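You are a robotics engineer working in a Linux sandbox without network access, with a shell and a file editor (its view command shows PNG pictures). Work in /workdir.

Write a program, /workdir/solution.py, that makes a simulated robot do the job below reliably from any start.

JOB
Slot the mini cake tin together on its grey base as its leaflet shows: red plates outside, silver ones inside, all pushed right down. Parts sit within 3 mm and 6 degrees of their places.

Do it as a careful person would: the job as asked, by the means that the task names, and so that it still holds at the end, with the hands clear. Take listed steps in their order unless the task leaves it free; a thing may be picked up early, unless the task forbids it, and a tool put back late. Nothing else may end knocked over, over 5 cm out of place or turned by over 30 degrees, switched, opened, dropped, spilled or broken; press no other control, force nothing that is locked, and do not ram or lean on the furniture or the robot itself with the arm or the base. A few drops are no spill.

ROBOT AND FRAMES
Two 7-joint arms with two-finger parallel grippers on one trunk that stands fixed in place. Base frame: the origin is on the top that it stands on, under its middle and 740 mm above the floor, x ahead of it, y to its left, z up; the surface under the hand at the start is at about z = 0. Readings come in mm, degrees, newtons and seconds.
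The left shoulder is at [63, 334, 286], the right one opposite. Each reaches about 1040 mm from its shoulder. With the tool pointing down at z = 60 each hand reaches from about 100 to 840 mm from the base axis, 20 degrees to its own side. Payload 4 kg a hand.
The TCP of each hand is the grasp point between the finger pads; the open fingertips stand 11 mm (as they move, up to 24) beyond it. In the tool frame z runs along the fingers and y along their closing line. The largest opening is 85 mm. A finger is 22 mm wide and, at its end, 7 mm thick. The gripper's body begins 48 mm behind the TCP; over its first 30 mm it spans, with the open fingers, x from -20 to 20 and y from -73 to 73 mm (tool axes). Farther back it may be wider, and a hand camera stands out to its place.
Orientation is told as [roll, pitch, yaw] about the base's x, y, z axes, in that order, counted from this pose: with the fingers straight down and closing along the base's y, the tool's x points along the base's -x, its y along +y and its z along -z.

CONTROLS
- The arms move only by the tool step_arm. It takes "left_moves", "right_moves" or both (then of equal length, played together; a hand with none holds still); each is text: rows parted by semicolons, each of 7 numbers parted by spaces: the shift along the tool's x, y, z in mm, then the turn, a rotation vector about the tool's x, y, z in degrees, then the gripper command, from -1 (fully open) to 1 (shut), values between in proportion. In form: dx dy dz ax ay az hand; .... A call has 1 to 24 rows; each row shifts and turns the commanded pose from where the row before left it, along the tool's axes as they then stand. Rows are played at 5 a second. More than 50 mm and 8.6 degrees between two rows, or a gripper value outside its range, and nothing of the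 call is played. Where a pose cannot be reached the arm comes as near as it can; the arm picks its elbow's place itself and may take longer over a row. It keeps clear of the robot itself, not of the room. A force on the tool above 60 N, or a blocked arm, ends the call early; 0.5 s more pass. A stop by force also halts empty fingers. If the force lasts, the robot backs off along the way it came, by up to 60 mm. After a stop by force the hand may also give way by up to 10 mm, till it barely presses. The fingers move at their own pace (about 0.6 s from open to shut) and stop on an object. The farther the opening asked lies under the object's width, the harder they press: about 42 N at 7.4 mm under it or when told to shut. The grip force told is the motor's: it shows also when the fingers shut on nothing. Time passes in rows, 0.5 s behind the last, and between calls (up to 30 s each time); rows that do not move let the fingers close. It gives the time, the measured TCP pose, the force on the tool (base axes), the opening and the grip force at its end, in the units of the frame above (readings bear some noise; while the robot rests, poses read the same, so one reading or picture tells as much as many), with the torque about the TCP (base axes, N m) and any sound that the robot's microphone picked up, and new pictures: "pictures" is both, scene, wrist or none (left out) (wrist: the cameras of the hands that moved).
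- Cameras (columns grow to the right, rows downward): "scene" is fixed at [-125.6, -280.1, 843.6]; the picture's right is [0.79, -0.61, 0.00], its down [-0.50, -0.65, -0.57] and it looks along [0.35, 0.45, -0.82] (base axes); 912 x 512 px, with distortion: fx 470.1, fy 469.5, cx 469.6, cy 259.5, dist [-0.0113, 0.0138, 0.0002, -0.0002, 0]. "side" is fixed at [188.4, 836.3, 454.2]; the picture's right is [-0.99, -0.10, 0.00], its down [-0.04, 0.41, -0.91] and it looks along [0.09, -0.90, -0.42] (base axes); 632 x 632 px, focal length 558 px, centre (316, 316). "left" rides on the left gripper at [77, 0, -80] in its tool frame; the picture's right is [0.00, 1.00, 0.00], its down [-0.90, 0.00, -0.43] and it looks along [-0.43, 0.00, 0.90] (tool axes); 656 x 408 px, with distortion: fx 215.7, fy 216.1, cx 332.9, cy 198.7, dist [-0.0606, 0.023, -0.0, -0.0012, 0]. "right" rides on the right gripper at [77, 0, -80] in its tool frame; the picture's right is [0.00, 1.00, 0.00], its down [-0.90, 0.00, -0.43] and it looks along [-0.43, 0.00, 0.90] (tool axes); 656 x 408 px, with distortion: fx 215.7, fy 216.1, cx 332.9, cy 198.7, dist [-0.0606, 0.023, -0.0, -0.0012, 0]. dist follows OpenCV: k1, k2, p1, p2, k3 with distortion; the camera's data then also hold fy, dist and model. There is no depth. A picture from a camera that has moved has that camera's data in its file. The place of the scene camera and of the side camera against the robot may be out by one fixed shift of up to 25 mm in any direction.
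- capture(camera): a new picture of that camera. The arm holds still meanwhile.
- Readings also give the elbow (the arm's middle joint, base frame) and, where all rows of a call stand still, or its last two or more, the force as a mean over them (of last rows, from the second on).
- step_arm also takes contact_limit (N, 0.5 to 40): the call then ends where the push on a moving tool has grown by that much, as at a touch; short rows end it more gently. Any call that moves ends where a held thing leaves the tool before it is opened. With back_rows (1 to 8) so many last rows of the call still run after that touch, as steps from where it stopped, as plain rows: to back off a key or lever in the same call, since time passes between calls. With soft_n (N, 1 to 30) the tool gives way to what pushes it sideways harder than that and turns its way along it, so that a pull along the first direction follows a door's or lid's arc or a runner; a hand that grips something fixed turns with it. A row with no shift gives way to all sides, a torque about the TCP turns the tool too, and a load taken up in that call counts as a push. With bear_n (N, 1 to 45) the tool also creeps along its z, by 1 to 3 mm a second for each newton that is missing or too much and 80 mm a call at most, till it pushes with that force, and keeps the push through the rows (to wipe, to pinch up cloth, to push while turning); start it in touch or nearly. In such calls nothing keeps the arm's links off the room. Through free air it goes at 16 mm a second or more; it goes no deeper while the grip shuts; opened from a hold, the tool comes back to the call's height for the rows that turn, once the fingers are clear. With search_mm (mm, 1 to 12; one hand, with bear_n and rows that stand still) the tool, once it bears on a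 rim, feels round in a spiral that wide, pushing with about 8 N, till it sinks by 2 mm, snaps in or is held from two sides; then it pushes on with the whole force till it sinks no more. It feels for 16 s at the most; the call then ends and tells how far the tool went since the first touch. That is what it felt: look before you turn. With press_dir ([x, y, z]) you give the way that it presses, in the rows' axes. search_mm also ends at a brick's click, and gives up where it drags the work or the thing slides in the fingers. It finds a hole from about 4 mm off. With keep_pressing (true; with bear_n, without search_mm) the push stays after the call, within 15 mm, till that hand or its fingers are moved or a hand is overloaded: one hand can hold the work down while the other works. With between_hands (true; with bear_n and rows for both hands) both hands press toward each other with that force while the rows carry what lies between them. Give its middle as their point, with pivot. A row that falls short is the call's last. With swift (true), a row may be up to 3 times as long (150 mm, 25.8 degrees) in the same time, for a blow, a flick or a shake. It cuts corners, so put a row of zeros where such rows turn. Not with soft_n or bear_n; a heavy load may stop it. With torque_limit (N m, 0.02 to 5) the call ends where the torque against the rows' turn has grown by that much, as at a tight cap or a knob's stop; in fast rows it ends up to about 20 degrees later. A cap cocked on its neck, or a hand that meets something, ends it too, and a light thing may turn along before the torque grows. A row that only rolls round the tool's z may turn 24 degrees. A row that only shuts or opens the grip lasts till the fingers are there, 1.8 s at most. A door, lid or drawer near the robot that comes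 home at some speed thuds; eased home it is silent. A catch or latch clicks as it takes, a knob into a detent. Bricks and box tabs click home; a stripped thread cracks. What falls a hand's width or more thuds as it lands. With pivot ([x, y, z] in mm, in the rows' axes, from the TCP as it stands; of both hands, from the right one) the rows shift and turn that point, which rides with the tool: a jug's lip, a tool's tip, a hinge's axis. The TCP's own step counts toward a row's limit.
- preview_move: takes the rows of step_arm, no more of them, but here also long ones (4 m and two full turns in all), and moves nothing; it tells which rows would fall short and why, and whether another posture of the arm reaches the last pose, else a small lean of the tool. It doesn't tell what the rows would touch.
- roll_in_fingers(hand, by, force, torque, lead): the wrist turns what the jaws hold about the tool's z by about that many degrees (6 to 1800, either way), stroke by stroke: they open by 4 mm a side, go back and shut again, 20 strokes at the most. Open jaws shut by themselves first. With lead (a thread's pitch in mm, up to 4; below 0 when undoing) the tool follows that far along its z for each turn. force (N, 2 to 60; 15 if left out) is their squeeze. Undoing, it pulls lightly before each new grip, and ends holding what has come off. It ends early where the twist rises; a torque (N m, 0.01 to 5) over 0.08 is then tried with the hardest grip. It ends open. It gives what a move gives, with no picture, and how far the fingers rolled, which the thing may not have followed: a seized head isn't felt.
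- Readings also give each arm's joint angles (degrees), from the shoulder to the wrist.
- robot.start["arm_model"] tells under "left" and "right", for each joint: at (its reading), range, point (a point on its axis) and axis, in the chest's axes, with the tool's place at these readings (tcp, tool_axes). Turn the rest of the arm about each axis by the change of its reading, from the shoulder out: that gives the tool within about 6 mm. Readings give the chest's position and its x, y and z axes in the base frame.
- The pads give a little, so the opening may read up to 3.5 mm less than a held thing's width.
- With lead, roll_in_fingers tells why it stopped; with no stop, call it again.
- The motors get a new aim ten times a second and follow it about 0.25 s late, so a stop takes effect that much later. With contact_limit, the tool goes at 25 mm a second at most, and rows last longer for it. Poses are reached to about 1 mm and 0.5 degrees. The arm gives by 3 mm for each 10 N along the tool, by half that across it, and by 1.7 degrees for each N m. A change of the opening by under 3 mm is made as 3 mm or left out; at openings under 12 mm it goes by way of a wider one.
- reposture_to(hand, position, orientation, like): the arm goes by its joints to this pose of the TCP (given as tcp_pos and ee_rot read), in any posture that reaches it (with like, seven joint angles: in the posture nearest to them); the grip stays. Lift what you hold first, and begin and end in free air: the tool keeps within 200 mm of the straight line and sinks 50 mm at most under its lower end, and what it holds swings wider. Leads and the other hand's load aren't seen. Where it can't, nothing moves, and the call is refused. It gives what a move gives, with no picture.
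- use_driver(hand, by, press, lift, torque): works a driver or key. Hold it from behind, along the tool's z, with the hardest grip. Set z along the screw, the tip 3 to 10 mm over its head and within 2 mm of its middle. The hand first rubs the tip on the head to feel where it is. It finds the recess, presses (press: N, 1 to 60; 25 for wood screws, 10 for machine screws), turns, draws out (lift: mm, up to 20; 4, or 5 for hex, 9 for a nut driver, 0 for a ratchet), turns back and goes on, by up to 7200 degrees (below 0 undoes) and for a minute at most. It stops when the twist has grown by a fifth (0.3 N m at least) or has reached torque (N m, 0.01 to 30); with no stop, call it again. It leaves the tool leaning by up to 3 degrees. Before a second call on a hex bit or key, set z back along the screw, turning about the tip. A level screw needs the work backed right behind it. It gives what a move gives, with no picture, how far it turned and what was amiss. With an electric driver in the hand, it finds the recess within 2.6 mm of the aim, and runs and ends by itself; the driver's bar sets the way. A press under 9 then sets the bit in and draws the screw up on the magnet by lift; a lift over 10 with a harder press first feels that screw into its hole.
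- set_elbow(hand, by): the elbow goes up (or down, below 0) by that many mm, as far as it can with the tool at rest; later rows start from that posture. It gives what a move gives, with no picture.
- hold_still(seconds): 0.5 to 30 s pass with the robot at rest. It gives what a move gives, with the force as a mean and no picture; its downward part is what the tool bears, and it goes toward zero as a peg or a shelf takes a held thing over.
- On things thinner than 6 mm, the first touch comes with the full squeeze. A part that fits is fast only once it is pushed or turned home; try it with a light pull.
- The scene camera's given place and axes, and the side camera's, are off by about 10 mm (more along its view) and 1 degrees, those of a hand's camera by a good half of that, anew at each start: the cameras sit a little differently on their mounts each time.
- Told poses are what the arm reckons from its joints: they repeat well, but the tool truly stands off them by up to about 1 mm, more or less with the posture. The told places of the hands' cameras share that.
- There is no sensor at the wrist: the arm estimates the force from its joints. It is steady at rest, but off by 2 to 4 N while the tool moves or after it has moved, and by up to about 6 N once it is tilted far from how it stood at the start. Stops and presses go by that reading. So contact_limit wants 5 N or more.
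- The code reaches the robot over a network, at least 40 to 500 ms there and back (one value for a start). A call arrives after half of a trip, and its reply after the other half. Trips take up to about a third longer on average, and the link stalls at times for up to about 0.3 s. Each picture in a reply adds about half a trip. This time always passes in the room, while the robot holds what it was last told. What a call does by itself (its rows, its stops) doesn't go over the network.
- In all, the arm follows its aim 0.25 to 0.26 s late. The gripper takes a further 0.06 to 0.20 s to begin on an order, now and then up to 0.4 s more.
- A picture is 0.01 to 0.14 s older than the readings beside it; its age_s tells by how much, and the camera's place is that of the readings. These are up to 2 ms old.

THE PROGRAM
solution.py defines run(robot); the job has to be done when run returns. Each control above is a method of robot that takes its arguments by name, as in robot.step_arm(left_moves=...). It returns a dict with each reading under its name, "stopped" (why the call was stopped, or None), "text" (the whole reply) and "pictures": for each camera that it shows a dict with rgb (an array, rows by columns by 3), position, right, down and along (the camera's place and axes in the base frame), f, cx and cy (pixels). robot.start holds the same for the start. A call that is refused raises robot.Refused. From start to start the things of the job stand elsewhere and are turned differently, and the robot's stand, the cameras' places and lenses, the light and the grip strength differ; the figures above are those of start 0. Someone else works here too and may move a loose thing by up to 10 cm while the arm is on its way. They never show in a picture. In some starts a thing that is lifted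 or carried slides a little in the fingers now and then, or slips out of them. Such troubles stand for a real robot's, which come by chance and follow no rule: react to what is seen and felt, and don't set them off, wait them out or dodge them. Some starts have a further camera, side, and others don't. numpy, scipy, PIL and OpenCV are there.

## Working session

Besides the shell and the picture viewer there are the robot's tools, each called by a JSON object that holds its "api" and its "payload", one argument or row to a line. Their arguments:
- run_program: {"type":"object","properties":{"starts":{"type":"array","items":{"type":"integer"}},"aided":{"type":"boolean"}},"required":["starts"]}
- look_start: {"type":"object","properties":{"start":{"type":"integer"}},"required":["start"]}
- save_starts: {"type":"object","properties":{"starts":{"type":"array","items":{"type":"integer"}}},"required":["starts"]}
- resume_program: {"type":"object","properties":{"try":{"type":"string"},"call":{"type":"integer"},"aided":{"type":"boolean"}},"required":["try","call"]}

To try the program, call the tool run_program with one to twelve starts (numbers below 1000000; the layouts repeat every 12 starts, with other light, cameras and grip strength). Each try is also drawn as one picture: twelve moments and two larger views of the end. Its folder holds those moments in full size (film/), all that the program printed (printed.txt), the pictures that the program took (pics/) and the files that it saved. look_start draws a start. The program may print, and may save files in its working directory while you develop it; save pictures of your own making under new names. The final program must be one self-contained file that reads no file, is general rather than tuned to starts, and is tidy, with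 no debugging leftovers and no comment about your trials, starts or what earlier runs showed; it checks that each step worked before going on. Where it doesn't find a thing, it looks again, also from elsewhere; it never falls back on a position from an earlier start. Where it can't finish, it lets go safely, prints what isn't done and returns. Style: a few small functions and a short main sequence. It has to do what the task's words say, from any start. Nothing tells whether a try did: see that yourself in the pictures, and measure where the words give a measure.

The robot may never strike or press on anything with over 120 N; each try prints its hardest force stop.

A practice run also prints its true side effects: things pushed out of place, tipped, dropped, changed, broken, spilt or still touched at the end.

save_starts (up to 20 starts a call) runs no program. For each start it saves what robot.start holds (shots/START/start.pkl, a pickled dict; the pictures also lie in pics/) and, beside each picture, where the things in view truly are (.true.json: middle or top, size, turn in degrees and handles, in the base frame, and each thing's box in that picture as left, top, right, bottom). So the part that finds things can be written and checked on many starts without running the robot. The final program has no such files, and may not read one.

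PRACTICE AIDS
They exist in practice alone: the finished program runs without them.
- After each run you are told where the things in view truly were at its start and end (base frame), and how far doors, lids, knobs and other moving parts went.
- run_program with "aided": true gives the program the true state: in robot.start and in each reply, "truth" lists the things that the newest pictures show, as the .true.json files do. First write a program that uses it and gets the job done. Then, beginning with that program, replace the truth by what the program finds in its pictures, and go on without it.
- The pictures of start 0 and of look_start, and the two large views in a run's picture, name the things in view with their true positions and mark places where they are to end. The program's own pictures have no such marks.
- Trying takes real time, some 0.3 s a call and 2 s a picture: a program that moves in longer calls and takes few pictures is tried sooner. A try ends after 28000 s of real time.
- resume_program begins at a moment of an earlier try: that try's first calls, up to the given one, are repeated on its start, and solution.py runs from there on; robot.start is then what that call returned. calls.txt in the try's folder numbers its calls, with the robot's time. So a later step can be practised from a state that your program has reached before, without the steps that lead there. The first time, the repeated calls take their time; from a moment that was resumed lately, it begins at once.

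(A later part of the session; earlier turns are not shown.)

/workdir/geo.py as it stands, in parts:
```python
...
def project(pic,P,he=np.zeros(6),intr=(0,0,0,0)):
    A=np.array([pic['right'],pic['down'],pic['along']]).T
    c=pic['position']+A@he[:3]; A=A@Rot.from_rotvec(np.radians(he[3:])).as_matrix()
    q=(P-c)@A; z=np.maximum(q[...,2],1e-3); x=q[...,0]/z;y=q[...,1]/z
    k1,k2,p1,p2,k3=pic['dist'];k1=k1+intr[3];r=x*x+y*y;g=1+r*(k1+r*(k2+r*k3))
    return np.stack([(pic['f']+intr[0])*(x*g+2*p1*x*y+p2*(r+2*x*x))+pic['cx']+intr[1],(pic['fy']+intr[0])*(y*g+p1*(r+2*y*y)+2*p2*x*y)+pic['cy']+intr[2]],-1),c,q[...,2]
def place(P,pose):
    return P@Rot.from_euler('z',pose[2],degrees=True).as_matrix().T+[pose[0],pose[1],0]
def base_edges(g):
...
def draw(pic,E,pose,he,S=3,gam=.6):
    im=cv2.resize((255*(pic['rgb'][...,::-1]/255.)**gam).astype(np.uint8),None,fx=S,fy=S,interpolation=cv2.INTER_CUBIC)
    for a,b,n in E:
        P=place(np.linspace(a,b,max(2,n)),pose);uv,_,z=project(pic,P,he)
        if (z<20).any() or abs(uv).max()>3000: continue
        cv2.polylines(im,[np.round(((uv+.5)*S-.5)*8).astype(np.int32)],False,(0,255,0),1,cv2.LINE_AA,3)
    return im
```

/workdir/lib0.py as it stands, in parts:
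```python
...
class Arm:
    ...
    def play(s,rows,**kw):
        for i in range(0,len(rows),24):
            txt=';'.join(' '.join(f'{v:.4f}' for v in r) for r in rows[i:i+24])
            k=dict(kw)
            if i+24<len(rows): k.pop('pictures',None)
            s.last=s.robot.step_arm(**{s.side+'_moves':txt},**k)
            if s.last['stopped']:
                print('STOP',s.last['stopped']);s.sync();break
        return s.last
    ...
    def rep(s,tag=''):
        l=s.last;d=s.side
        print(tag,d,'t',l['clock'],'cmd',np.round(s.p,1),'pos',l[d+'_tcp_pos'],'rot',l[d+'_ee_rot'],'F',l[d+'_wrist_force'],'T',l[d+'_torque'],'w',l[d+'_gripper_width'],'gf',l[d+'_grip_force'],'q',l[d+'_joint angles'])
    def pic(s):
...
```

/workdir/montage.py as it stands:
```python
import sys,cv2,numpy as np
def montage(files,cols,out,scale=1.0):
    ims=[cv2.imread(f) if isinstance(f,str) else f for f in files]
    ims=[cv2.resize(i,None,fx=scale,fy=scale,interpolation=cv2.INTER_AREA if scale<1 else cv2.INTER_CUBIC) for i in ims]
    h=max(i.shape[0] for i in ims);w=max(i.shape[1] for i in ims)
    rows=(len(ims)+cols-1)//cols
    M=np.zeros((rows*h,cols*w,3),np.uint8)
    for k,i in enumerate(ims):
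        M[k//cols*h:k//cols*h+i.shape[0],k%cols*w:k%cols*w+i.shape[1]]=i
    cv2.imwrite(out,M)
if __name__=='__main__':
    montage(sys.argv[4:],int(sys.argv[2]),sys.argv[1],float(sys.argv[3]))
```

View /workdir/v/a.png

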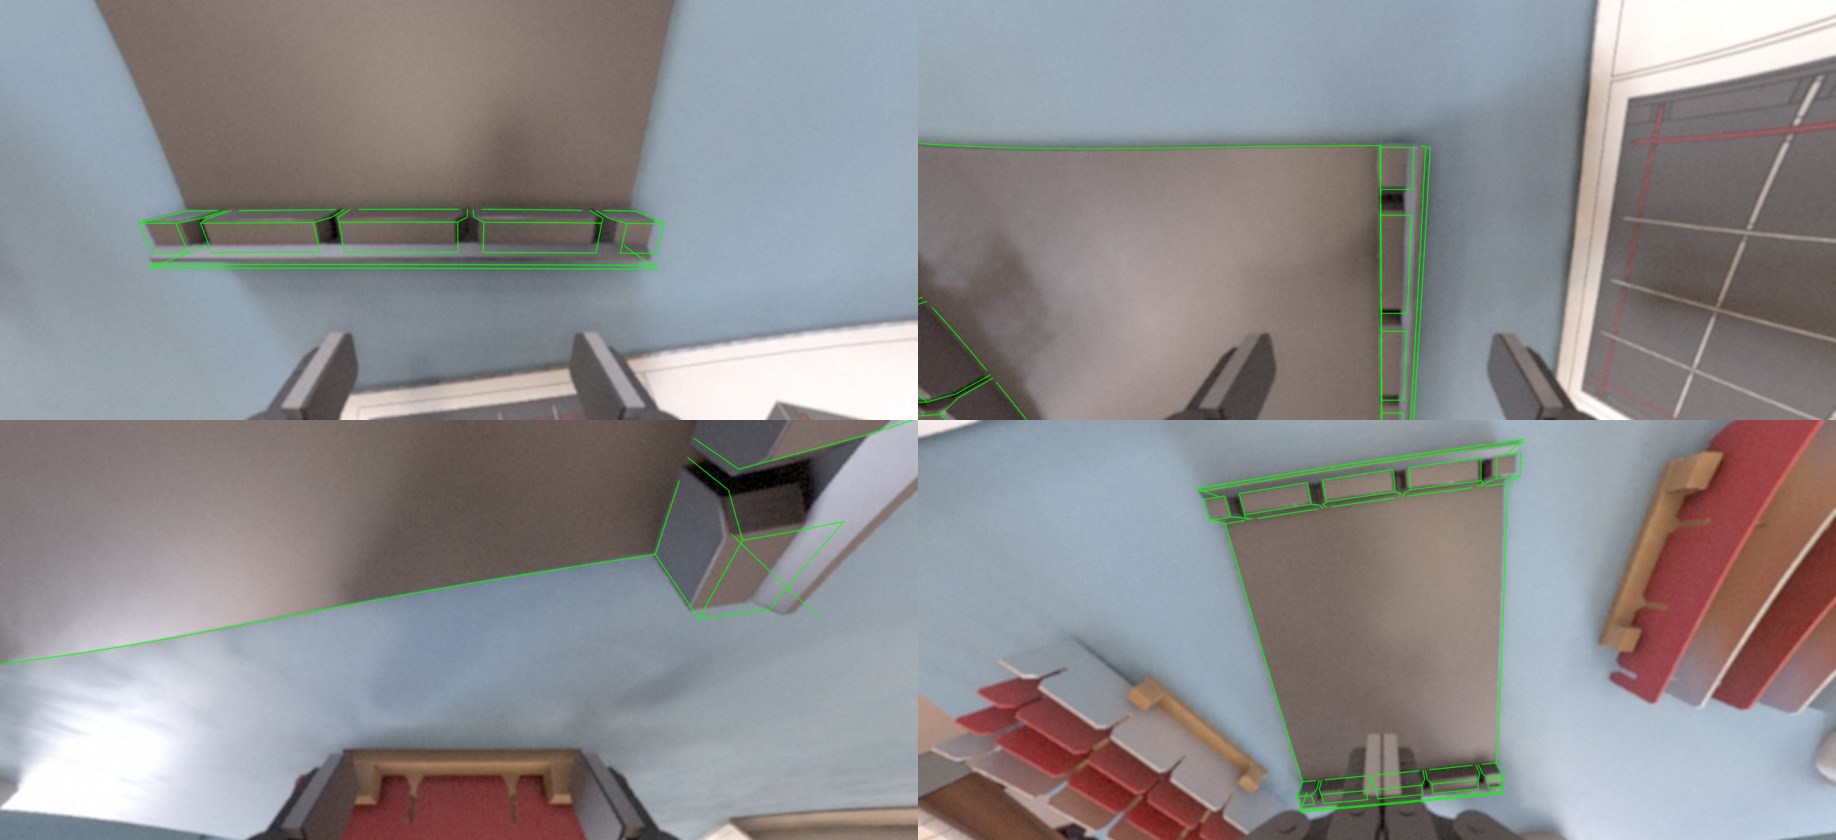

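```bash
cd /workdir; cat >> geo.py <<'E'
def samples(E):
    P=[];T=[]
    for a,b,n in E:
        a=np.array(a,float);b=np.array(b,float)
        for t in (np.arange(n)+1)/(n+1): P.append(a+(b-a)*t);T.append((b-a)/np.linalg.norm(b-a))
    return np.array(P),np.array(T)
def hidden(c,P,boxes):
    d=P-c;d=np.where(abs(d)<1e-9,1e-9,d)
    t0=(boxes[:,0][None]-c)/d[:,None];t1=(boxes[:,1][None]-c)/d[:,None]
    a=np.minimum(t0,t1).max(2);b=np.maximum(t0,t1).min(2)
    return ((a<b)&(a<1)&(b>0)).any(1)
def free(uv,w):
    u,v=uv.T
    return (u>6)&(u<649)&(v>6)&(v<275)&~((v>210)&(abs(abs(u-333)-w*1.1)<45))
def measure(img,uv,n,rng):
    s=np.arange(-rng-1,rng+1.01,.5);t=np.stack([-n[:,1],n[:,0]],1)
    pr=0
    for k in(-1.5,0,1.5):
        q=(uv[:,None]+s[None,:,None]*n[:,None]+k*t[:,None]).astype(np.float32)
        pr=pr+cv2.remap(img,q[...,0],q[...,1],cv2.INTER_CUBIC)/3
    g=np.linalg.norm(pr[:,2:]-pr[:,:-2],axis=2);s=s[1:-1]
    pk=(g[:,1:-1]>=g[:,:-2])&(g[:,1:-1]>g[:,2:])
    sc=pk*np.sqrt(g[:,1:-1])*np.exp(-.5*(s[1:-1]/rng*1.3)**2)
    i=sc.argmax(1)+1;r=np.arange(len(i));a,b,c=g[r,i-1],g[r,i],g[r,i+1]
    return s[i]+.25*(a-c)/np.minimum(a-2*b+c,-1e-6),b*(sc.max(1)>0)
def prep(p): return cv2.GaussianBlur(np.sqrt(p['rgb'].astype(np.float32)*255),(0,0),.6)
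E
cat > cal0.py <<'E'
from geo import *
from montage import montage
P=pickle.load(open('runs/003_start0/ex.pkl','rb'))
P=[P[i] for i in list(range(18))+[22]]
I=[prep(p) for p in P]
x=np.array([126,93,3,110,22.5,119,26,124,1.2,4.3,16,50, 293,81,-13, 0,0,0,0,0,0, 0,0,0,0]+[0]*(6*len(P)),float)
x0=x.copy()
sig=np.array([.3,.3,3,3,3,3,.3,3,1,2,3,1, 10,10,10, 5,5,5,1,1,1, 2,2,2,.01]+[.3,.3,.3,.05,.05,.05]*len(P))
np.set_printoptions(precision=2,suppress=True,linewidth=200)
for rng in(6,5,4,3,2,2,1.5):
    g=x[:12];S,T=samples(base_edges(g));obs=[]
    HX,HY,zf,xi,zr,xo,zw,xw,gw,gm,zm,pitch=g
    B=[]
    for sx in(-1,1):
        ys=[-HY]+[pitch*k+d for k in(-1.5,-.5,.5,1.5) for d in(-gm,gm)]+[HY]
        for a,b in zip(ys[::2],ys[1::2]):B.append(np.sort([[sx*(xi+.2),a+.2,0],[sx*(HX-.2),b-.2,zr-.2]],0))
        B.append(np.sort([[sx*(xw+.2),-HY+.2,0],[sx*(HX-.2),HY-.2,zw-.2]],0))
    B=np.array(B)
    for k,p in enumerate(P):
        he=x[15:21]+x[25+6*k:31+6*k]
        uv,c,z=project(p,place(S,x[12:15]),he,x[21:25]);uv2,_,_=project(p,place(S+T*.1,x[12:15]),he,x[21:25])
        cl=place(c-[x[12],x[13],0],[0,0,-x[14]])
        t=uv2-uv;t/=np.linalg.norm(t,axis=1)[:,None]+1e-12;n=np.stack([-t[:,1],t[:,0]],1)
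        ok=np.flatnonzero((z>30)&free(uv,p['w'])&~hidden(cl,S,B))
        if len(ok)==0: obs.append((ok,uv[ok],n[ok]));continue
        d,s=measure(I[k],uv[ok],n[ok],rng);m=s>3
        obs.append((ok[m],(uv[ok]+d[:,None]*n[ok])[m],n[ok][m]))
    def res(x):
        S,_=samples(base_edges(x[:12]));W=place(S,x[12:15]);r=[]
        for k,(i,q,n) in enumerate(obs):
            r.append(((project(P[k],W[i],x[15:21]+x[25+6*k:31+6*k],x[21:25])[0]-q)*n).sum(1))
        return np.concatenate(r)
    for it in range(3):
        r=res(x);J=np.stack([(res(x+np.eye(len(x))[j]*sig[j]*1e-3)-r)/1e-3 for j in range(len(x))],1)
        w=1/(1+(r/(rng/4))**2)
        x=x+sig*np.linalg.solve(J.T@(J*w[:,None])+np.eye(len(x)),-J.T@(w*r)-(x-x0)/sig)
    print(rng,len(r),np.median(abs(res(x))),x[:12],x[12:15],x[15:21],x[21:25])
print(x[25:].reshape(-1,6))
np.save('cal0.npy',x)
montage([draw(P[i],base_edges(x[:12]),x[12:15],x[15:21]+x[25+6*i:31+6*i],3)[a:a+450,b:b+1200] for i,a,b in ((2,300,250),(13,0,760),(16,200,760))],1,'v/a.png',1)
E
time python3 cal0.py
```

```text
6 3464 0.6083626613084703 [125.54  92.62   4.35 110.61  22.61 120.31  25.59 124.64   0.87   3.83  18.28  49.96] [292.58  80.61 -12.8 ] [-0.17  0.73 -1.17 -0.12  0.21  0.01] [-0.94 -0.76 -0.61  0.  ]
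5 3571 0.4035863057919975 [124.54  92.82   3.77 110.99  21.67 120.99  25.77 124.23   0.99   3.82  19.09  50.13] [292.38  80.41 -12.78] [ 0.08  0.94 -1.62 -0.12  0.26  0.06] [-0.53 -0.5  -0.53  0.  ]
4 3581 0.3369958332349529 [124.24  92.91   3.71 111.15  21.65 121.15  25.9  124.16   1.16   3.9   19.29  50.2 ] [292.28  80.37 -12.76] [ 0.23  1.1  -1.82 -0.05  0.25  0.06] [-0.46 -0.39 -0.69  0.  ]
3 3568 0.3180206560137535 [124.21  92.9    3.8  111.15  21.73 121.17  25.93 124.17   1.33   3.9   19.67  50.21] [292.27  80.36 -12.75] [ 0.16  1.19 -2.   -0.05  0.25  0.06] [-0.3  -0.48 -0.64  0.  ]
2 3539 0.3111283303902595 [124.22  92.86   3.85 111.14  21.71 121.2   25.93 124.17   1.36   3.89  19.92  50.2 ] [292.26  80.37 -12.76] [ 0.09  1.19 -1.95 -0.04  0.23  0.08] [-0.33 -0.66 -0.69  0.  ]
2 3543 0.3123456907274212 [124.23  92.85   3.85 111.13  21.68 121.22  25.92 124.18   1.37   3.89  20.18  50.19] [292.25  80.38 -12.77] [ 0.09  1.18 -1.92 -0.02  0.22  0.08] [-0.34 -0.69 -0.78  0.  ]
1.5 3510 0.3084003028892967 [124.25  92.83   3.88 111.12  21.69 121.23  25.92 124.19   1.37   3.89  20.39  50.16] [292.25  80.39 -12.77] [ 0.07  1.18 -1.93 -0.01  0.22  0.08] [-0.35 -0.72 -0.8   0.  ]
[[-0.05 -0.08  0.1   0.   -0.01 -0.  ]
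 [ 0.19  0.19 -0.1  -0.    0.01  0.01]
 [ 0.14  0.27  0.1  -0.01  0.01 -0.01]
 [-0.45  0.08  0.08 -0.02 -0.04 -0.01]
 [-0.03 -0.25 -0.05  0.01  0.   -0.01]
 [-0.2  -0.12 -0.16  0.01 -0.03  0.02]
 [-0.35  0.07 -0.17 -0.   -0.04 -0.02]
 [ 0.13 -0.31 -0.02  0.02 -0.    0.03]
 [ 0.13 -0.16 -0.11  0.   -0.01 -0.02]
 [ 0.15  0.07  0.09 -0.01  0.02  0.01]
 [ 0.18  0.11 -0.05 -0.01  0.02  0.01]
 [-0.01  0.06 -0.32  0.01  0.01  0.01]
 [-0.01 -0.12 -0.12  0.01 -0.   -0.  ]
 [ 0.14  0.08  0.13 -0.    0.   -0.01]
 [ 0.07  0.05  0.48 -0.03  0.05 -0.02]
 [ 0.05 -0.11  0.02  0.02 -0.    0.01]
 [-0.41  0.05  0.33  0.01 -0.03 -0.04]
 [ 0.36  0.21 -0.09 -0.01  0.02  0.05]
 [-0.03 -0.08 -0.14  0.01 -0.01  0.01]]
real	0m25.109s
user	0m27.126s
sys	0m0.304s
```

View /workdir/v/a.png

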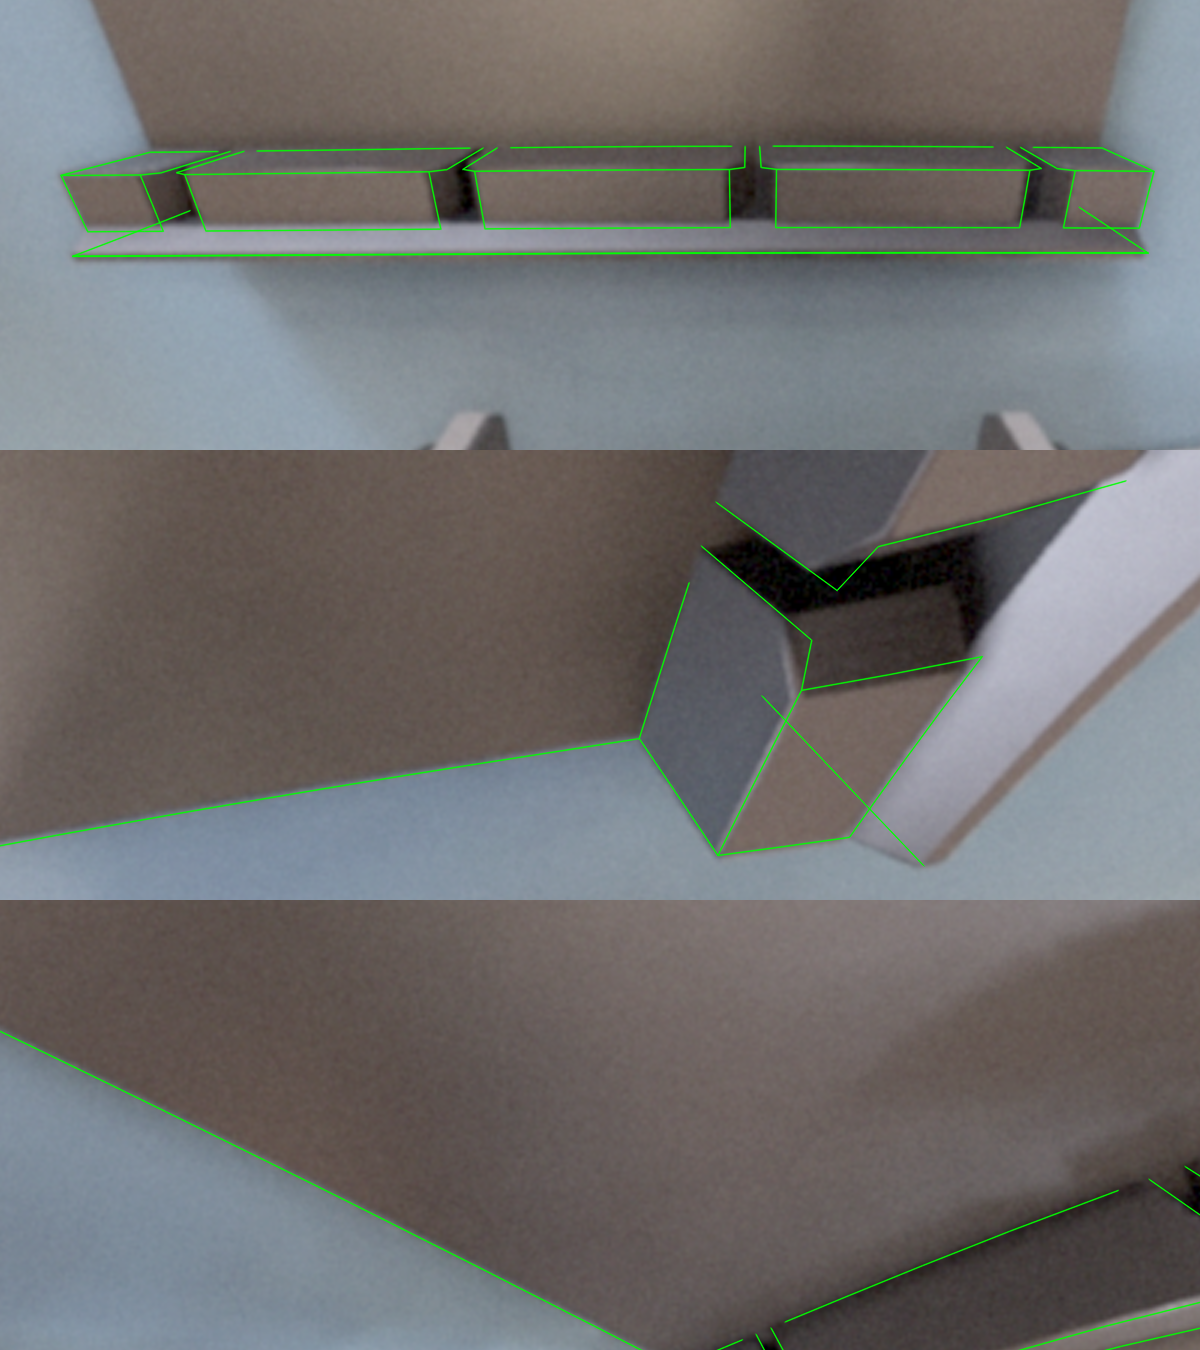

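```bash
cd /workdir; cat > lib1.py <<'E'
import numpy as np, pickle
from scipy.spatial.transform import Rotation as Rot
DOWN=np.diag([-1.,1.,-1.])
UP=np.array([0,0,1.])
def axes(yaw,lean=0,roll=0): return Rot.from_euler('xyz',[roll,-lean,yaw],degrees=True).as_matrix()@DOWN
def heading(a): return np.array([np.cos(np.radians(a)),np.sin(np.radians(a)),0])
def wrap(a,mid=0,span=360): return mid+(a-mid+span/2)%span-span/2
class Hand:
    def __init__(s,robot,side,shared):
        s.robot,s.side,s.sh=robot,side,shared;s.opening=85
        s.shoulder=np.array([63,334 if side=='left' else -334,286.])
    def read(s,k): return s.sh['last'][s.side+'_'+k]
    @property
    def pos(s): return np.array(s.read('tcp_pos'),float)
    def bearing(s,p): d=np.asarray(p)-s.shoulder;return np.degrees(np.arctan2(d[1],d[0]))
    def angles(s):
        r,p,y=s.read('ee_rot');q7=s.read('joint angles')[6]*(-1 if s.side=='left' else 1)
        return np.array([wrap(y,s.bearing(s.pos)+q7-180),-p,r])
    def facing(s,p,yaw,span=180): return wrap(yaw,s.bearing(p)-180,span)
    def go(s,*way,opening=None,step=45,**kw):
        if opening is not None: s.opening=opening
        a=np.r_[s.pos,s.angles()];rows=[]
        for p,yaw,lean in way or [(a[:3],a[3],a[4])]:
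            b=np.r_[p,yaw,lean,0]
            n=int(max(1,np.ceil(np.linalg.norm((b-a)[:3])/step),np.ceil(np.linalg.norm((b-a)[3:])/8)))
            for t in range(n):
                u,v=a+(b-a)*t/n,a+(b-a)*(t+1)/n;R=axes(*u[3:])
                rows.append([*(R.T@(v-u)[:3]),*Rot.from_matrix(R.T@axes(*v[3:])).as_rotvec(degrees=True),1-s.opening/42.5])
            a=b
        for i in range(0,len(rows),24):
            k=dict(kw)
            if i+24<len(rows): k.pop('pictures',None)
            r=s.rows(rows[i:i+24],**k)
            if r['stopped']: break
        return r
    def rows(s,rows,**k):
        r=s.sh['last']=s.robot.step_arm(**{s.side+'_moves':';'.join(' '.join(f'{x:.3f}' for x in w) for w in rows)},**k)
        extra=[l for l in r['text'].split('\n') if not l.startswith(('clock','left_','right_','chest','left joints','right joints'))]
        if extra or r['stopped']: print('   >>',r['stopped'],extra)
        return r
    def grip(s,opening):
        s.opening=opening;return s.rows([[0]*6+[1-opening/42.5]])
    def rep(s,tag=''):
        print(f"{tag:10s}",s.side[0],s.sh['last']['clock'],s.read('tcp_pos'),s.read('ee_rot'),'F',s.read('wrist_force'),'T',s.read('torque'),'w',s.read('gripper_width'),s.read('grip_force'),'q',[round(x) for x in s.read('joint angles')])
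    def pic(s,tag=''):
        r=s.robot.capture(camera=s.side);p=r['pictures'][s.side]
        p.update(tag=tag,side=s.side,w=s.read('gripper_width'),tcp=(s.pos,axes(*s.angles())),truth=r.get('truth'))
        s.sh.setdefault('pics',[]).append(p);return p
E
cat > solution.py <<'E'
import sys; sys.path.insert(0,'/workdir')
from lib1 import *
LEAN=15
def things(p):
    t=p['truth']
    return t['things'] if isinstance(t,dict) else t
def run(robot):
    sh={'last':robot.start};L=Hand(robot,'left',sh);R=Hand(robot,'right',sh)
    park={'left':np.array([330,360,260.]),'right':np.array([330,-330,260.])}
    for h in (L,R):
        h.go((park[h.side],h.angles()[0],0),(park[h.side],-180,LEAN));h.rep('park')
    try:
        for name,slots in (('long tin divider',(-25,25)),('long tin side',(-75,75)),('short tin divider',(0,-50,50)),('short tin side',(-100,100))):
            h=L if name.startswith('long') else R
            for off in slots:
                T=things(h.pic('rack'))
                c=[t for t in T if t['name']==name and t['centre'][2]>31 and t['tilt']<10]
                base=[t for t in T if t['name']=='cake tin base'][0]
                c=max(c,key=lambda t:np.hypot(*(np.array(t['centre'])-base['centre'])[:2]))
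                print('==',name,off,c['centre'],c['yaw'],c['tilt'],'base',base['centre'],base['yaw'])
                g=np.array(c['centre'])+26*UP;yaw=h.facing(g,c['yaw'])
                h.go((g+50*UP,yaw,LEAN),opening=24);h.pic('above')
                h.go((g,yaw,LEAN),contact_limit=8);h.rep('down')
                h.grip(0);h.rep('shut')
                h.go((g+25*UP,yaw,LEAN),step=8);h.rep('lift')
                h.go((g+80*UP,yaw,LEAN));h.rep('lift')
                def held(tag):
                    T=things(h.pic(tag))
                    m=min([t for t in T if t['name']==name],key=lambda t:np.linalg.norm(t['centre']-h.pos))
                    a=h.angles()[0];d=np.array(m['centre'])-h.pos
                    print('   held',tag,np.round([d@heading(a),d@heading(a+90),d[2]],1),round(wrap(m['yaw']-a,0,180),1),m['tilt'],m['size'])
                    return [t for t in T if t['name']=='cake tin base']
                b=held('lifted')
                base=b[0] if b else base
                def target(base):
                    py=base['yaw']+(0 if h is L else 90)
                    t=np.array([*base['centre'][:2],54.])+off*heading(py+90);return t,h.facing(t,py)
                t,yaw=target(base)
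                h.go((t+80*UP,yaw,LEAN));h.rep('over');b=held('over')
                if b: t,yaw=target(b[0])
                z0=28 if h is L else 54
                h.go((t+z0*UP,yaw,LEAN));h.rep('hover');held('hover')
                for z in np.arange(z0-8,-5,-4 if h is L else -8).tolist()+[-4]:
                    r=h.go((t+z*UP,yaw,LEAN),contact_limit=15);h.rep(f'ins{z}')
                    if r['stopped']: break
                held('in')
                h.grip(20);h.rep('open')
                h.go((t+90*UP,yaw,LEAN));b=held('after');print('   base',b and (b[0]['centre'],b[0]['yaw']))
                h.go((park[h.side],-180,LEAN),opening=85)
    finally:
        pickle.dump(sh['pics'],open('ex.pkl','wb'))
E
```

```text
(no output)
```

{"api": "run_program", "payload": {
  "starts": [0],
  "aided": true
}}

```text
start 0: the program ran to its end; ended at 252 s after 228 calls; force stops 0; side effects: none; picture: runs/004_start0/film.png
truly, at the start (base frame, mm): cake tin base middle [293.0, 81.0, 13.0], turned -13.0 degrees; long tin side middle [258.0, 324.0, 32.0], turned 20.0 degrees; long tin divider middle [246.0, 356.0, 32.0], turned 20.0 degrees; long tin divider middle [281.0, 260.0, 32.0], turned 20.0 degrees; long tin side middle [269.0, 292.0, 32.0], turned 20.0 degrees; short tin side middle [267.0, -188.0, 32.0], turned -24.0 degrees; short tin divider middle [239.0, -250.0, 32.0], turned -24.0 degrees; short tin divider middle [281.0, -157.0, 32.0], turned -24.0 degrees; short tin divider middle [253.0, -219.0, 32.0], turned -24.0 degrees; short tin side middle [295.0, -126.0, 32.0], turned -24.0 degrees; mini cake tin leaflet middle [602.0, 195.0, 133.0], turned -94.0 degrees; short plate rack middle [267.0, -188.0, 12.0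], turned -24.0 degrees; long plate rack middle [263.0, 308.0, 12.0], turned 20.0 degrees; pusher middle [320.0, -345.0, 42.0], turned -90.0 degrees; push pop tube middle [230.0, -335.0, 33.0], turned -90.0 degrees; pusher middle [321.0, -416.0, 42.0], turned -90.0 degrees
truly, at the end (base frame, mm): cake tin base middle [293.0, 81.0, 13.0], turned -13.0 degrees; long tin side middle [277.0, 7.0, 28.0], turned -13.0 degrees; long tin divider middle [288.0, 56.0, 28.0], turned -13.0 degrees; long tin divider middle [299.0, 105.0, 28.0], turned -13.0 degrees; long tin side middle [310.0, 154.0, 28.0], turned -13.0 degrees; short tin side middle [391.0, 58.0, 28.0], turned 77.0 degrees; short tin divider middle [293.0, 80.0, 28.0], turned 77.0 degrees; short tin divider middle [245.0, 92.0, 28.0], turned 77.0 degrees; short tin divider middle [342.0, 69.0, 28.0], turned 77.0 degrees; short tin side middle [196.0, 102.0, 28.0], turned 77.0 degrees; pusher middle [320.0, -345.0, 42.0], turned -90.0 degrees; pusher middle [321.0, -416.0, 42.0], turned -90.0 degrees; pusher block middle [320.0, -380.0, 16.0], turned -90.0 degrees; push pop tube middle [230.0, -335.0, 33.0], turned -90.0 degrees; long plate rack middle [263.0, 308.0, 12.0], turned 20.0 degrees; push pop tube middle [230.0, -420.0, 33.0], turned -90.0 degrees
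1.0, 13.0] -13.0
down       r 228.8 [295.4, -126.9, 57.4] [0.2, -14.7, 155.9] F [0.7, 0.4, 3.3] T [-0.18, 0.13, -0.07] w 24.4 0.1 q [46, 33, 24, 124, -37, 41, -18]
shut       r 229.8 [295.3, -126.9, 57.3] [0.2, -14.7, 155.9] F [0.8, 0.3, 3.4] T [-0.19, 0.12, -0.07] w 1.9 35.8 q [46, 33, 24, 124, -37, 41, -18]
lift       r 231.9 [294.5, -126.3, 82.5] [0.1, -15.2, 155.8] F [-0.1, 1.1, 0.5] T [-0.24, 0.11, -0.01] w 1.9 35.2 q [48, 30, 25, 123, -34, 46, -21]
lift       r 232.9 [294.3, -126.3, 138.5] [-0.5, -15.0, 156.0] F [-0.2, -1.5, 1.8] T [0.06, -0.07, -0.15] w 1.9 34.9 q [51, 22, 28, 120, -27, 54, -28]
   held lifted [  1.3   0.3 -25.5] 0.0 1 [174.0, 2.0, 48.0]
over       r 236.4 [195.1, 104.5, 132.0] [0.0, -15.3, -103.1] F [0.3, 1.0, -1.0] T [-0.18, 0.3, -0.08] w 1.9 35.3 q [76, 41, 5, 83, -2, 72, 6]
   held over [  1.5   0.2 -25. ] 0.1 1 [174.0, 2.0, 48.0]
hover      r 237.5 [195.8, 102.6, 108.0] [0.2, -14.9, -102.7] F [0.1, 1.5, 1.9] T [-0.1, 0.18, -0.03] w 1.9 35.4 q [76, 42, 5, 85, -2, 68, 6]
   held hover [  1.5   0.5 -25. ] -0.3 0 [174.0, 2.0, 48.0]
ins46      r 238.6 [194.9, 103.8, 100.1] [0.0, -15.2, -103.2] F [0.5, 1.2, 2.7] T [0.04, 0.29, -0.04] w 1.9 35.0 q [76, 43, 4, 85, -2, 67, 6]
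ins38      r 239.5 [196.0, 103.1, 92.1] [-0.3, -14.6, -103.1] F [0.2, 1.3, 1.2] T [-0.24, 0.15, 0.02] w 1.9 35.5 q [75, 43, 4, 86, -2, 65, 6]
ins30      r 240.8 [195.7, 104.3, 84.0] [0.3, -15.4, -102.9] F [0.0, 0.4, 1.8] T [-0.12, 0.17, 0.03] w 1.9 35.1 q [76, 45, 4, 85, -2, 65, 6]
ins22      r 241.7 [195.6, 102.9, 75.7] [0.0, -14.7, -102.9] F [-0.2, 0.8, 1.8] T [-0.1, 0.12, 0.12] w 1.9 35.8 q [76, 45, 4, 87, -2, 63, 6]
ins14      r 242.7 [195.3, 103.9, 68.1] [-0.2, -15.1, -102.8] F [0.4, 1.5, 1.2] T [-0.08, 0.25, 0.12] w 1.9 35.6 q [75, 46, 4, 86, -2, 63, 6]
ins6       r 243.6 [195.4, 103.6, 60.0] [0.2, -15.1, -103.4] F [-0.5, 1.8, 1.7] T [0.07, 0.13, 0.1] w 1.9 35.2 q [76, 47, 4, 87, -2, 62, 5]
ins-2      r 244.5 [196.1, 103.7, 53.4] [0.2, -15.0, -102.8] F [0.8, 1.5, 5.3] T [-0.3, 0.33, 0.06] w 1.9 35.6 q [76, 47, 4, 87, -2, 61, 6]
ins-4      r 245.3 [196.2, 103.7, 53.3] [-0.2, -15.0, -103.0] F [0.1, 0.5, 11.5] T [-0.34, 0.25, 0.21] w 1.9 35.6 q [75, 47, 4, 87, -2, 61, 6]
   held in [  1.7   0.2 -25.3] 0.0 0 [174.0, 2.0, 48.0]
open       r 247.3 [196.0, 103.5, 53.2] [-0.2, -14.9, -102.9] F [1.2, 1.4, 0.5] T [-0.2, 0.37, 0.05] w 19.9 0.0 q [75, 47, 4, 87, -2, 61, 6]
   held after [   0.9    1.1 -112.4] 0.0 0 [174.0, 2.0, 48.0]
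   base ([293.0, 81.0, 13.0], -13.0)
```

```bash
cd /workdir; cut -c1-150 runs/004_start0/printed.txt | head -24; grep -E '>>|==|held' runs/004_start0/printed.txt | cut -c1-150 | grep -v -E 'lifted|over|after' | head -50
```

```text
park       l 7.3 [330.3, 359.7, 260.6] [0.0, -15.2, -179.8] F [0.0, -0.2, -0.6] T [-0.02, -0.19, -0.23] w 85.2 0.2 q [27, 11, 38, 108, -4, 79, 12]
park       r 16.1 [330.1, -329.5, 260.5] [0.2, -15.0, 179.8] F [0.2, 1.3, 2.0] T [-0.14, 0.11, -0.07] w 85.2 0.0 q [38, 11, 46, 108, -6, 79, 10]
== long tin divider -25 [246.0, 356.0, 32.0] 20.0 0 base [293.0, 81.0, 13.0] -13.0
down       l 20.3 [246.3, 355.6, 57.4] [0.1, -14.8, -160.2] F [-0.8, -0.9, 1.0] T [0.0, -0.24, -0.23] w 23.6 0.1 q [12, 29, 32, 140, -29, 33, 25]
shut       l 21.5 [246.3, 355.7, 57.5] [0.1, -14.7, -160.2] F [-0.9, -0.7, 1.3] T [0.01, -0.24, -0.24] w 1.9 36.2 q [12, 29, 32, 140, -29, 33, 25]
lift       l 22.9 [246.3, 356.2, 83.2] [0.4, -15.1, -160.2] F [-1.2, -1.2, -1.5] T [0.14, -0.2, -0.17] w 1.9 35.9 q [15, 24, 36, 138, -23, 39, 20]
lift       l 23.9 [245.9, 356.2, 138.3] [-0.2, -15.1, -160.0] F [0.4, -1.6, -2.5] T [0.21, -0.08, -0.46] w 1.9 35.9 q [23, 14, 41, 134, -12, 51, 8]
   held lifted [  0.9  -0.1 -26.3] 0.0 0 [240.0, 2.0, 48.0]
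over       l 26.9 [289.8, 56.9, 133.8] [0.3, -15.0, 167.0] F [1.4, 0.0, -1.9] T [0.04, 0.19, -0.07] w 1.9 36.0 q [58, 29, 21, 107, -19, 61, -13]
   held over [ -0.2  -0.1 -25.8] 0.0 0 [240.0, 2.0, 48.0]
hover      l 28.8 [285.8, 56.4, 82.6] [-0.2, -14.8, 167.1] F [0.4, 0.0, 0.7] T [-0.06, -0.09, -0.12] w 1.9 36.0 q [57, 35, 19, 110, -22, 52, -11]
   held hover [ -0.1  -0.6 -25.6] -0.1 0 [240.0, 2.0, 48.0]
ins20      l 29.9 [286.8, 56.7, 73.8] [-0.2, -14.9, 167.1] F [0.8, -1.0, -1.3] T [-0.01, 0.07, -0.21] w 1.9 35.5 q [57, 36, 19, 111, -22, 51, -10]
ins16      l 30.7 [288.3, 56.7, 70.6] [0.3, -15.1, 167.0] F [0.9, -0.8, 0.0] T [-0.09, 0.02, -0.25] w 1.9 36.3 q [56, 36, 18, 111, -23, 51, -10]
ins12      l 31.4 [287.2, 56.0, 65.9] [-0.3, -15.3, 167.1] F [-0.8, -2.9, 0.3] T [-0.04, -0.11, -0.31] w 1.9 36.1 q [56, 37, 18, 110, -23, 51, -10]
ins8       l 32.3 [287.3, 56.3, 62.1] [0.3, -14.9, 167.0] F [-0.9, -3.3, -0.8] T [-0.26, -0.05, -0.27] w 1.9 36.0 q [56, 37, 18, 111, -24, 49, -9]
ins4       l 33.1 [287.1, 56.5, 58.1] [0.4, -14.9, 166.9] F [-1.0, -3.2, -0.4] T [-0.41, -0.11, -0.11] w 1.9 35.8 q [56, 37, 18, 111, -24, 49, -9]
ins0       l 33.9 [287.4, 56.2, 54.2] [-0.1, -15.1, 167.0] F [-0.7, -4.6, 2.1] T [-0.02, -0.22, -0.08] w 1.9 35.6 q [56, 38, 18, 111, -24, 49, -9]
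ins-4      l 34.7 [287.4, 56.3, 53.7] [0.1, -15.0, 166.9] F [-2.2, -4.9, 10.4] T [-0.03, -0.21, -0.03] w 1.9 35.7 q [56, 38, 18, 111, -24, 48, -9]
ins-4      l 35.5 [287.4, 56.2, 53.7] [0.1, -15.0, 166.9] F [-3.3, -3.4, 20.1] T [0.04, -0.19, -0.04] w 1.9 36.0 q [56, 38, 17, 111, -24, 48, -9]
   held in [  0.6  -0.7 -25.7] 0.1 0 [240.0, 2.0, 48.0]
open       l 37.5 [287.4, 56.3, 53.7] [0.2, -15.0, 167.0] F [1.7, -0.1, 0.2] T [0.01, 0.01, -0.05] w 19.9 0.0 q [56, 38, 17, 111, -24, 48, -9]
   held after [   0.3    0.3 -107.7] -0.2 0 [240.0, 2.0, 48.0]
   base ([293.0, 81.0, 13.0], -13.0)
== long tin divider -25 [246.0, 356.0, 32.0] 20.0 0 base [293.0, 81.0, 13.0] -13.0
   held in [  0.6  -0.7 -25.7] 0.1 0 [240.0, 2.0, 48.0]
== long tin divider 25 [281.0, 260.0, 32.0] 20.0 0 base [293.0, 81.0, 13.0] -13.0
   held in [  0.1  -1.  -25.8] 0.3 1 [240.0, 2.0, 48.0]
== long tin side -75 [257.0, 324.0, 32.0] 20.0 0 base [293.0, 81.0, 13.0] -13.0
   held in [ -1.   -0.6 -26.5] 0.1 0 [240.0, 2.0, 48.0]
== long tin side 75 [269.0, 292.0, 32.0] 20.0 0 base [293.0, 81.0, 13.0] -13.0
   >> stopped in row 1 (left hand): the force on the tool changed by as much as was asked; the commanded pose now lies on the row's line, as far along
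   held in [ -0.5  -0.1 -26.7] -0.1 0 [240.0, 2.0, 48.0]
== short tin divider 0 [239.0, -250.0, 32.0] -24.0 0 base [293.0, 81.0, 13.0] -13.0
   held in [  0.1   0.8 -26.1] -0.1 0 [174.0, 2.0, 48.0]
== short tin divider -50 [253.0, -219.0, 32.0] -24.0 0 base [293.0, 81.0, 13.0] -13.0
   held in [  0.8   0.7 -25.2] -0.2 0 [174.0, 2.0, 48.0]
== short tin divider 50 [281.0, -157.0, 32.0] -24.0 0 base [293.0, 81.0, 13.0] -13.0
   held in [  0.4   0.5 -25.5] 0.1 0 [174.0, 2.0, 48.0]
== short tin side -100 [267.0, -188.0, 32.0] -24.0 0 base [293.0, 81.0, 13.0] -13.0
   held in [  0.6  -0.1 -26.6] -0.2 1 [174.0, 2.0, 48.0]
== short tin side 100 [295.0, -126.0, 32.0] -24.0 0 base [293.0, 81.0, 13.0] -13.0
   held in [  1.7   0.2 -25.3] 0.0 0 [174.0, 2.0, 48.0]
```

View /workdir/runs/004_start0/film.png

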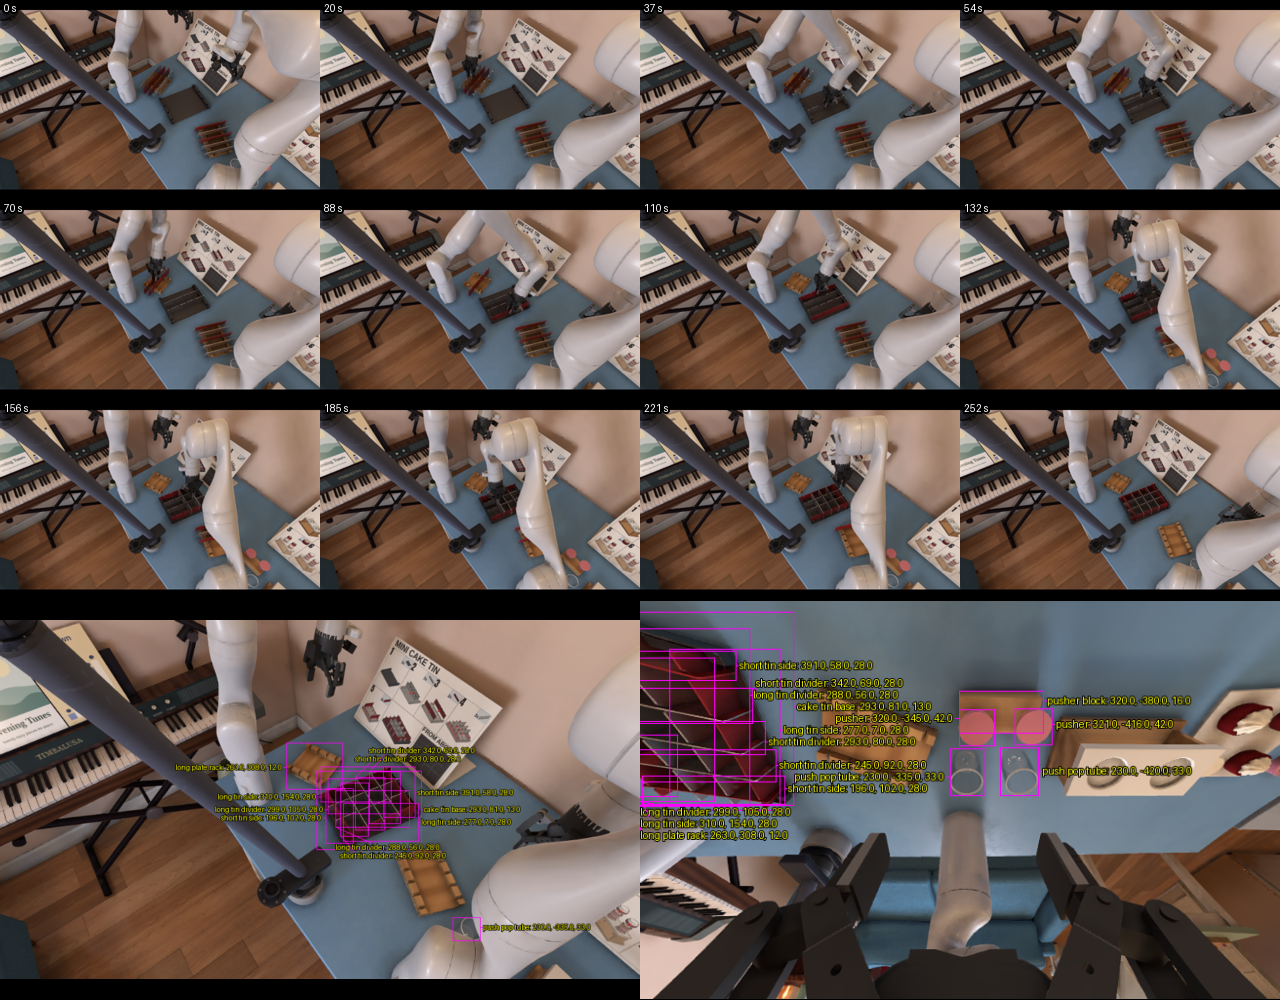

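```bash
cd /workdir; grep '>>' runs/004_start0/printed.txt; python3 - <<'E'
s=open('lib1.py').read()
s=s.replace("""s.shoulder=np.array([63,334 if side=='left' else -334,286.])""","""s.shoulder=np.array([63,334 if side=='left' else -334,286.]);s.sync()
    def sync(s): s.aim=np.r_[s.pos,s.angles()]""")
s=s.replace("a=np.r_[s.pos,s.angles()];rows=[]","a=s.aim;rows=[]")
s=s.replace("def go(s,*way,opening=None,step=45,**kw):","def go(s,*way,opening=None,step=45,settle=1,**kw):")
s=s.replace("""        for i in range(0,len(rows),24):
            k=dict""","""        rows+=[[0]*6+[1-s.opening/42.5]]*settle;s.aim=a
        for i in range(0,len(rows),24):
            k=dict""")
s=s.replace("""            if r['stopped']: break
""","""            if r['stopped']: s.sync();break
""")
open('lib1.py','w').write(s)
E
cat > solution.py <<'E'
import sys; sys.path.insert(0,'/workdir')
from lib1 import *
LEAN=15
def run(robot):
    sh={'last':robot.start};L=Hand(robot,'left',sh);R=Hand(robot,'right',sh)
    known={}
    def look(h,tag):
        T=h.pic(tag)['truth']
        for t in T:
            if 'tin' in t['name'] and 'side' not in t['name'] and 'divider' not in t['name'] or 'rack' in t['name']:
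                o=known.get(t['name'])
                if o and (np.linalg.norm(np.array(o['centre'])-t['centre'])>1.5 or abs(o['yaw']-t['yaw'])>1): print('!! MOVED',tag,sh['last']['clock'],t['name'],o['centre'],o['yaw'],'->',t['centre'],t['yaw'])
                known[t['name']]=t
        return T
    park={'left':np.array([330,330,240.]),'right':np.array([330,-290,240.])}
    try:
      for h in (L,R):
        h.go((park[h.side]+40*UP,h.aim[3],0));look(h,'s0')
        h.go((park[h.side],-180,0));look(h,'s1')
      for h in (R,L):
        b=known['cake tin base'];c=np.array([*b['centre'][:2],0]);y0=h.facing(c,b['yaw'])
        mid=h.bearing(c)-180
        for dy,z in ((-90,170),(0,110),(90,140)):
            y=mid+dy;h.go((c+z*UP+50*heading(y),y,0));look(h,'cal')
        h.go((park[h.side],-180,0))
      for name,slots in (('long tin divider',(-25,25)),('long tin side',(-75,75)),('short tin divider',(0,-50,50)),('short tin side',(-100,100))):
            h,o=(L,R) if name.startswith('long') else (R,L)
            for off in slots:
                rk=known['long plate rack' if h is L else 'short plate rack'];g=np.array([*rk['centre'][:2],150.]);yaw=h.facing(g,rk['yaw'])
                h.go((g+50*heading(yaw),yaw,0),opening=85)
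                def choose(T):
                    c=[t for t in T if t['name']==name and t['centre'][2]>31 and t['tilt']<10]
                    c=max(c,key=lambda t:np.hypot(*(np.array(t['centre'])-known['cake tin base']['centre'])[:2]))
                    g=np.array(c['centre'])+26*UP
                    return g,h.facing(g,c['yaw'])
                g,yaw=choose(look(h,'rack'))
                print('==',name,off,g,yaw,sh['last']['clock'])
                for _ in range(3):
                    h.go((g+50*UP,yaw,LEAN),opening=24);g2,yaw=choose(look(h,'above'))
                    d=np.linalg.norm(g2-g);g=g2
                    if d<2: break
                    print('!! plate moved',d)
                h.go((g,yaw,LEAN),contact_limit=10)
                h.grip(0)
                h.go((g+25*UP,yaw,LEAN),(g+80*UP,yaw,LEAN),step=15)
                def held(tag):
                    T=look(h,tag)
                    m=min([t for t in T if t['name']==name],key=lambda t:np.linalg.norm(t['centre']-h.pos))
                    a=h.angles()[0];d=np.array(m['centre'])-h.pos;d=np.array([d@heading(a),d@heading(a+90),d[2]])
                    bad=np.linalg.norm(d-[0,0,-26])>2.2 or m['tilt']>1
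                    print('!! held' if bad and tag!='after' else '   held',tag,np.round(d,1),round(wrap(m['yaw']-a,0,180),1),m['tilt'],h.read('gripper_width'),h.read('grip_force'))
                    return d
                d=held('lifted')
                if h.read('gripper_width')<1: print('!! LOST');look(o,'lost');return
                def target():
                    base=known['cake tin base']
                    py=base['yaw']+(0 if h is L else 90)
                    t=np.array([*base['centre'][:2],54.])+off*heading(py+90);return t,h.facing(t,py)
                t,yaw=target()
                h.go((t+80*UP,yaw,LEAN));d=held('over')
                if h.read('gripper_width')<1: print('!! LOST');look(o,'lost');return
                t,yaw=target();t=t-d[0]*heading(yaw)*(abs(d[0])>1.6)
                z0=30 if h is L else 56
                h.go((t+(z0-26-d[2])*UP,yaw,LEAN));d=held('hover');look(o,'observer')
                r=h.go((t+(-26-d[2]-5)*UP,yaw,LEAN),contact_limit=15,step=10);h.rep('in')
                h.grip(20)
                h.go((t+90*UP,yaw,LEAN));held('after')
            if name=='long tin side': L.go((park['left'],-180,0))
      R.go((park['right'],-180,0))
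    finally:
        pickle.dump(sh['pics'],open('ex.pkl','wb'))
E
```

```text
   >> stopped in row 1 (left hand): the force on the tool changed by as much as was asked; the commanded pose now lies on the row's line, as far along as the tool got ["stopped in row 1 (left hand): the force on the tool changed by as much as was asked; the commanded pose now lies on the row's line, as far along as the tool got"]
```

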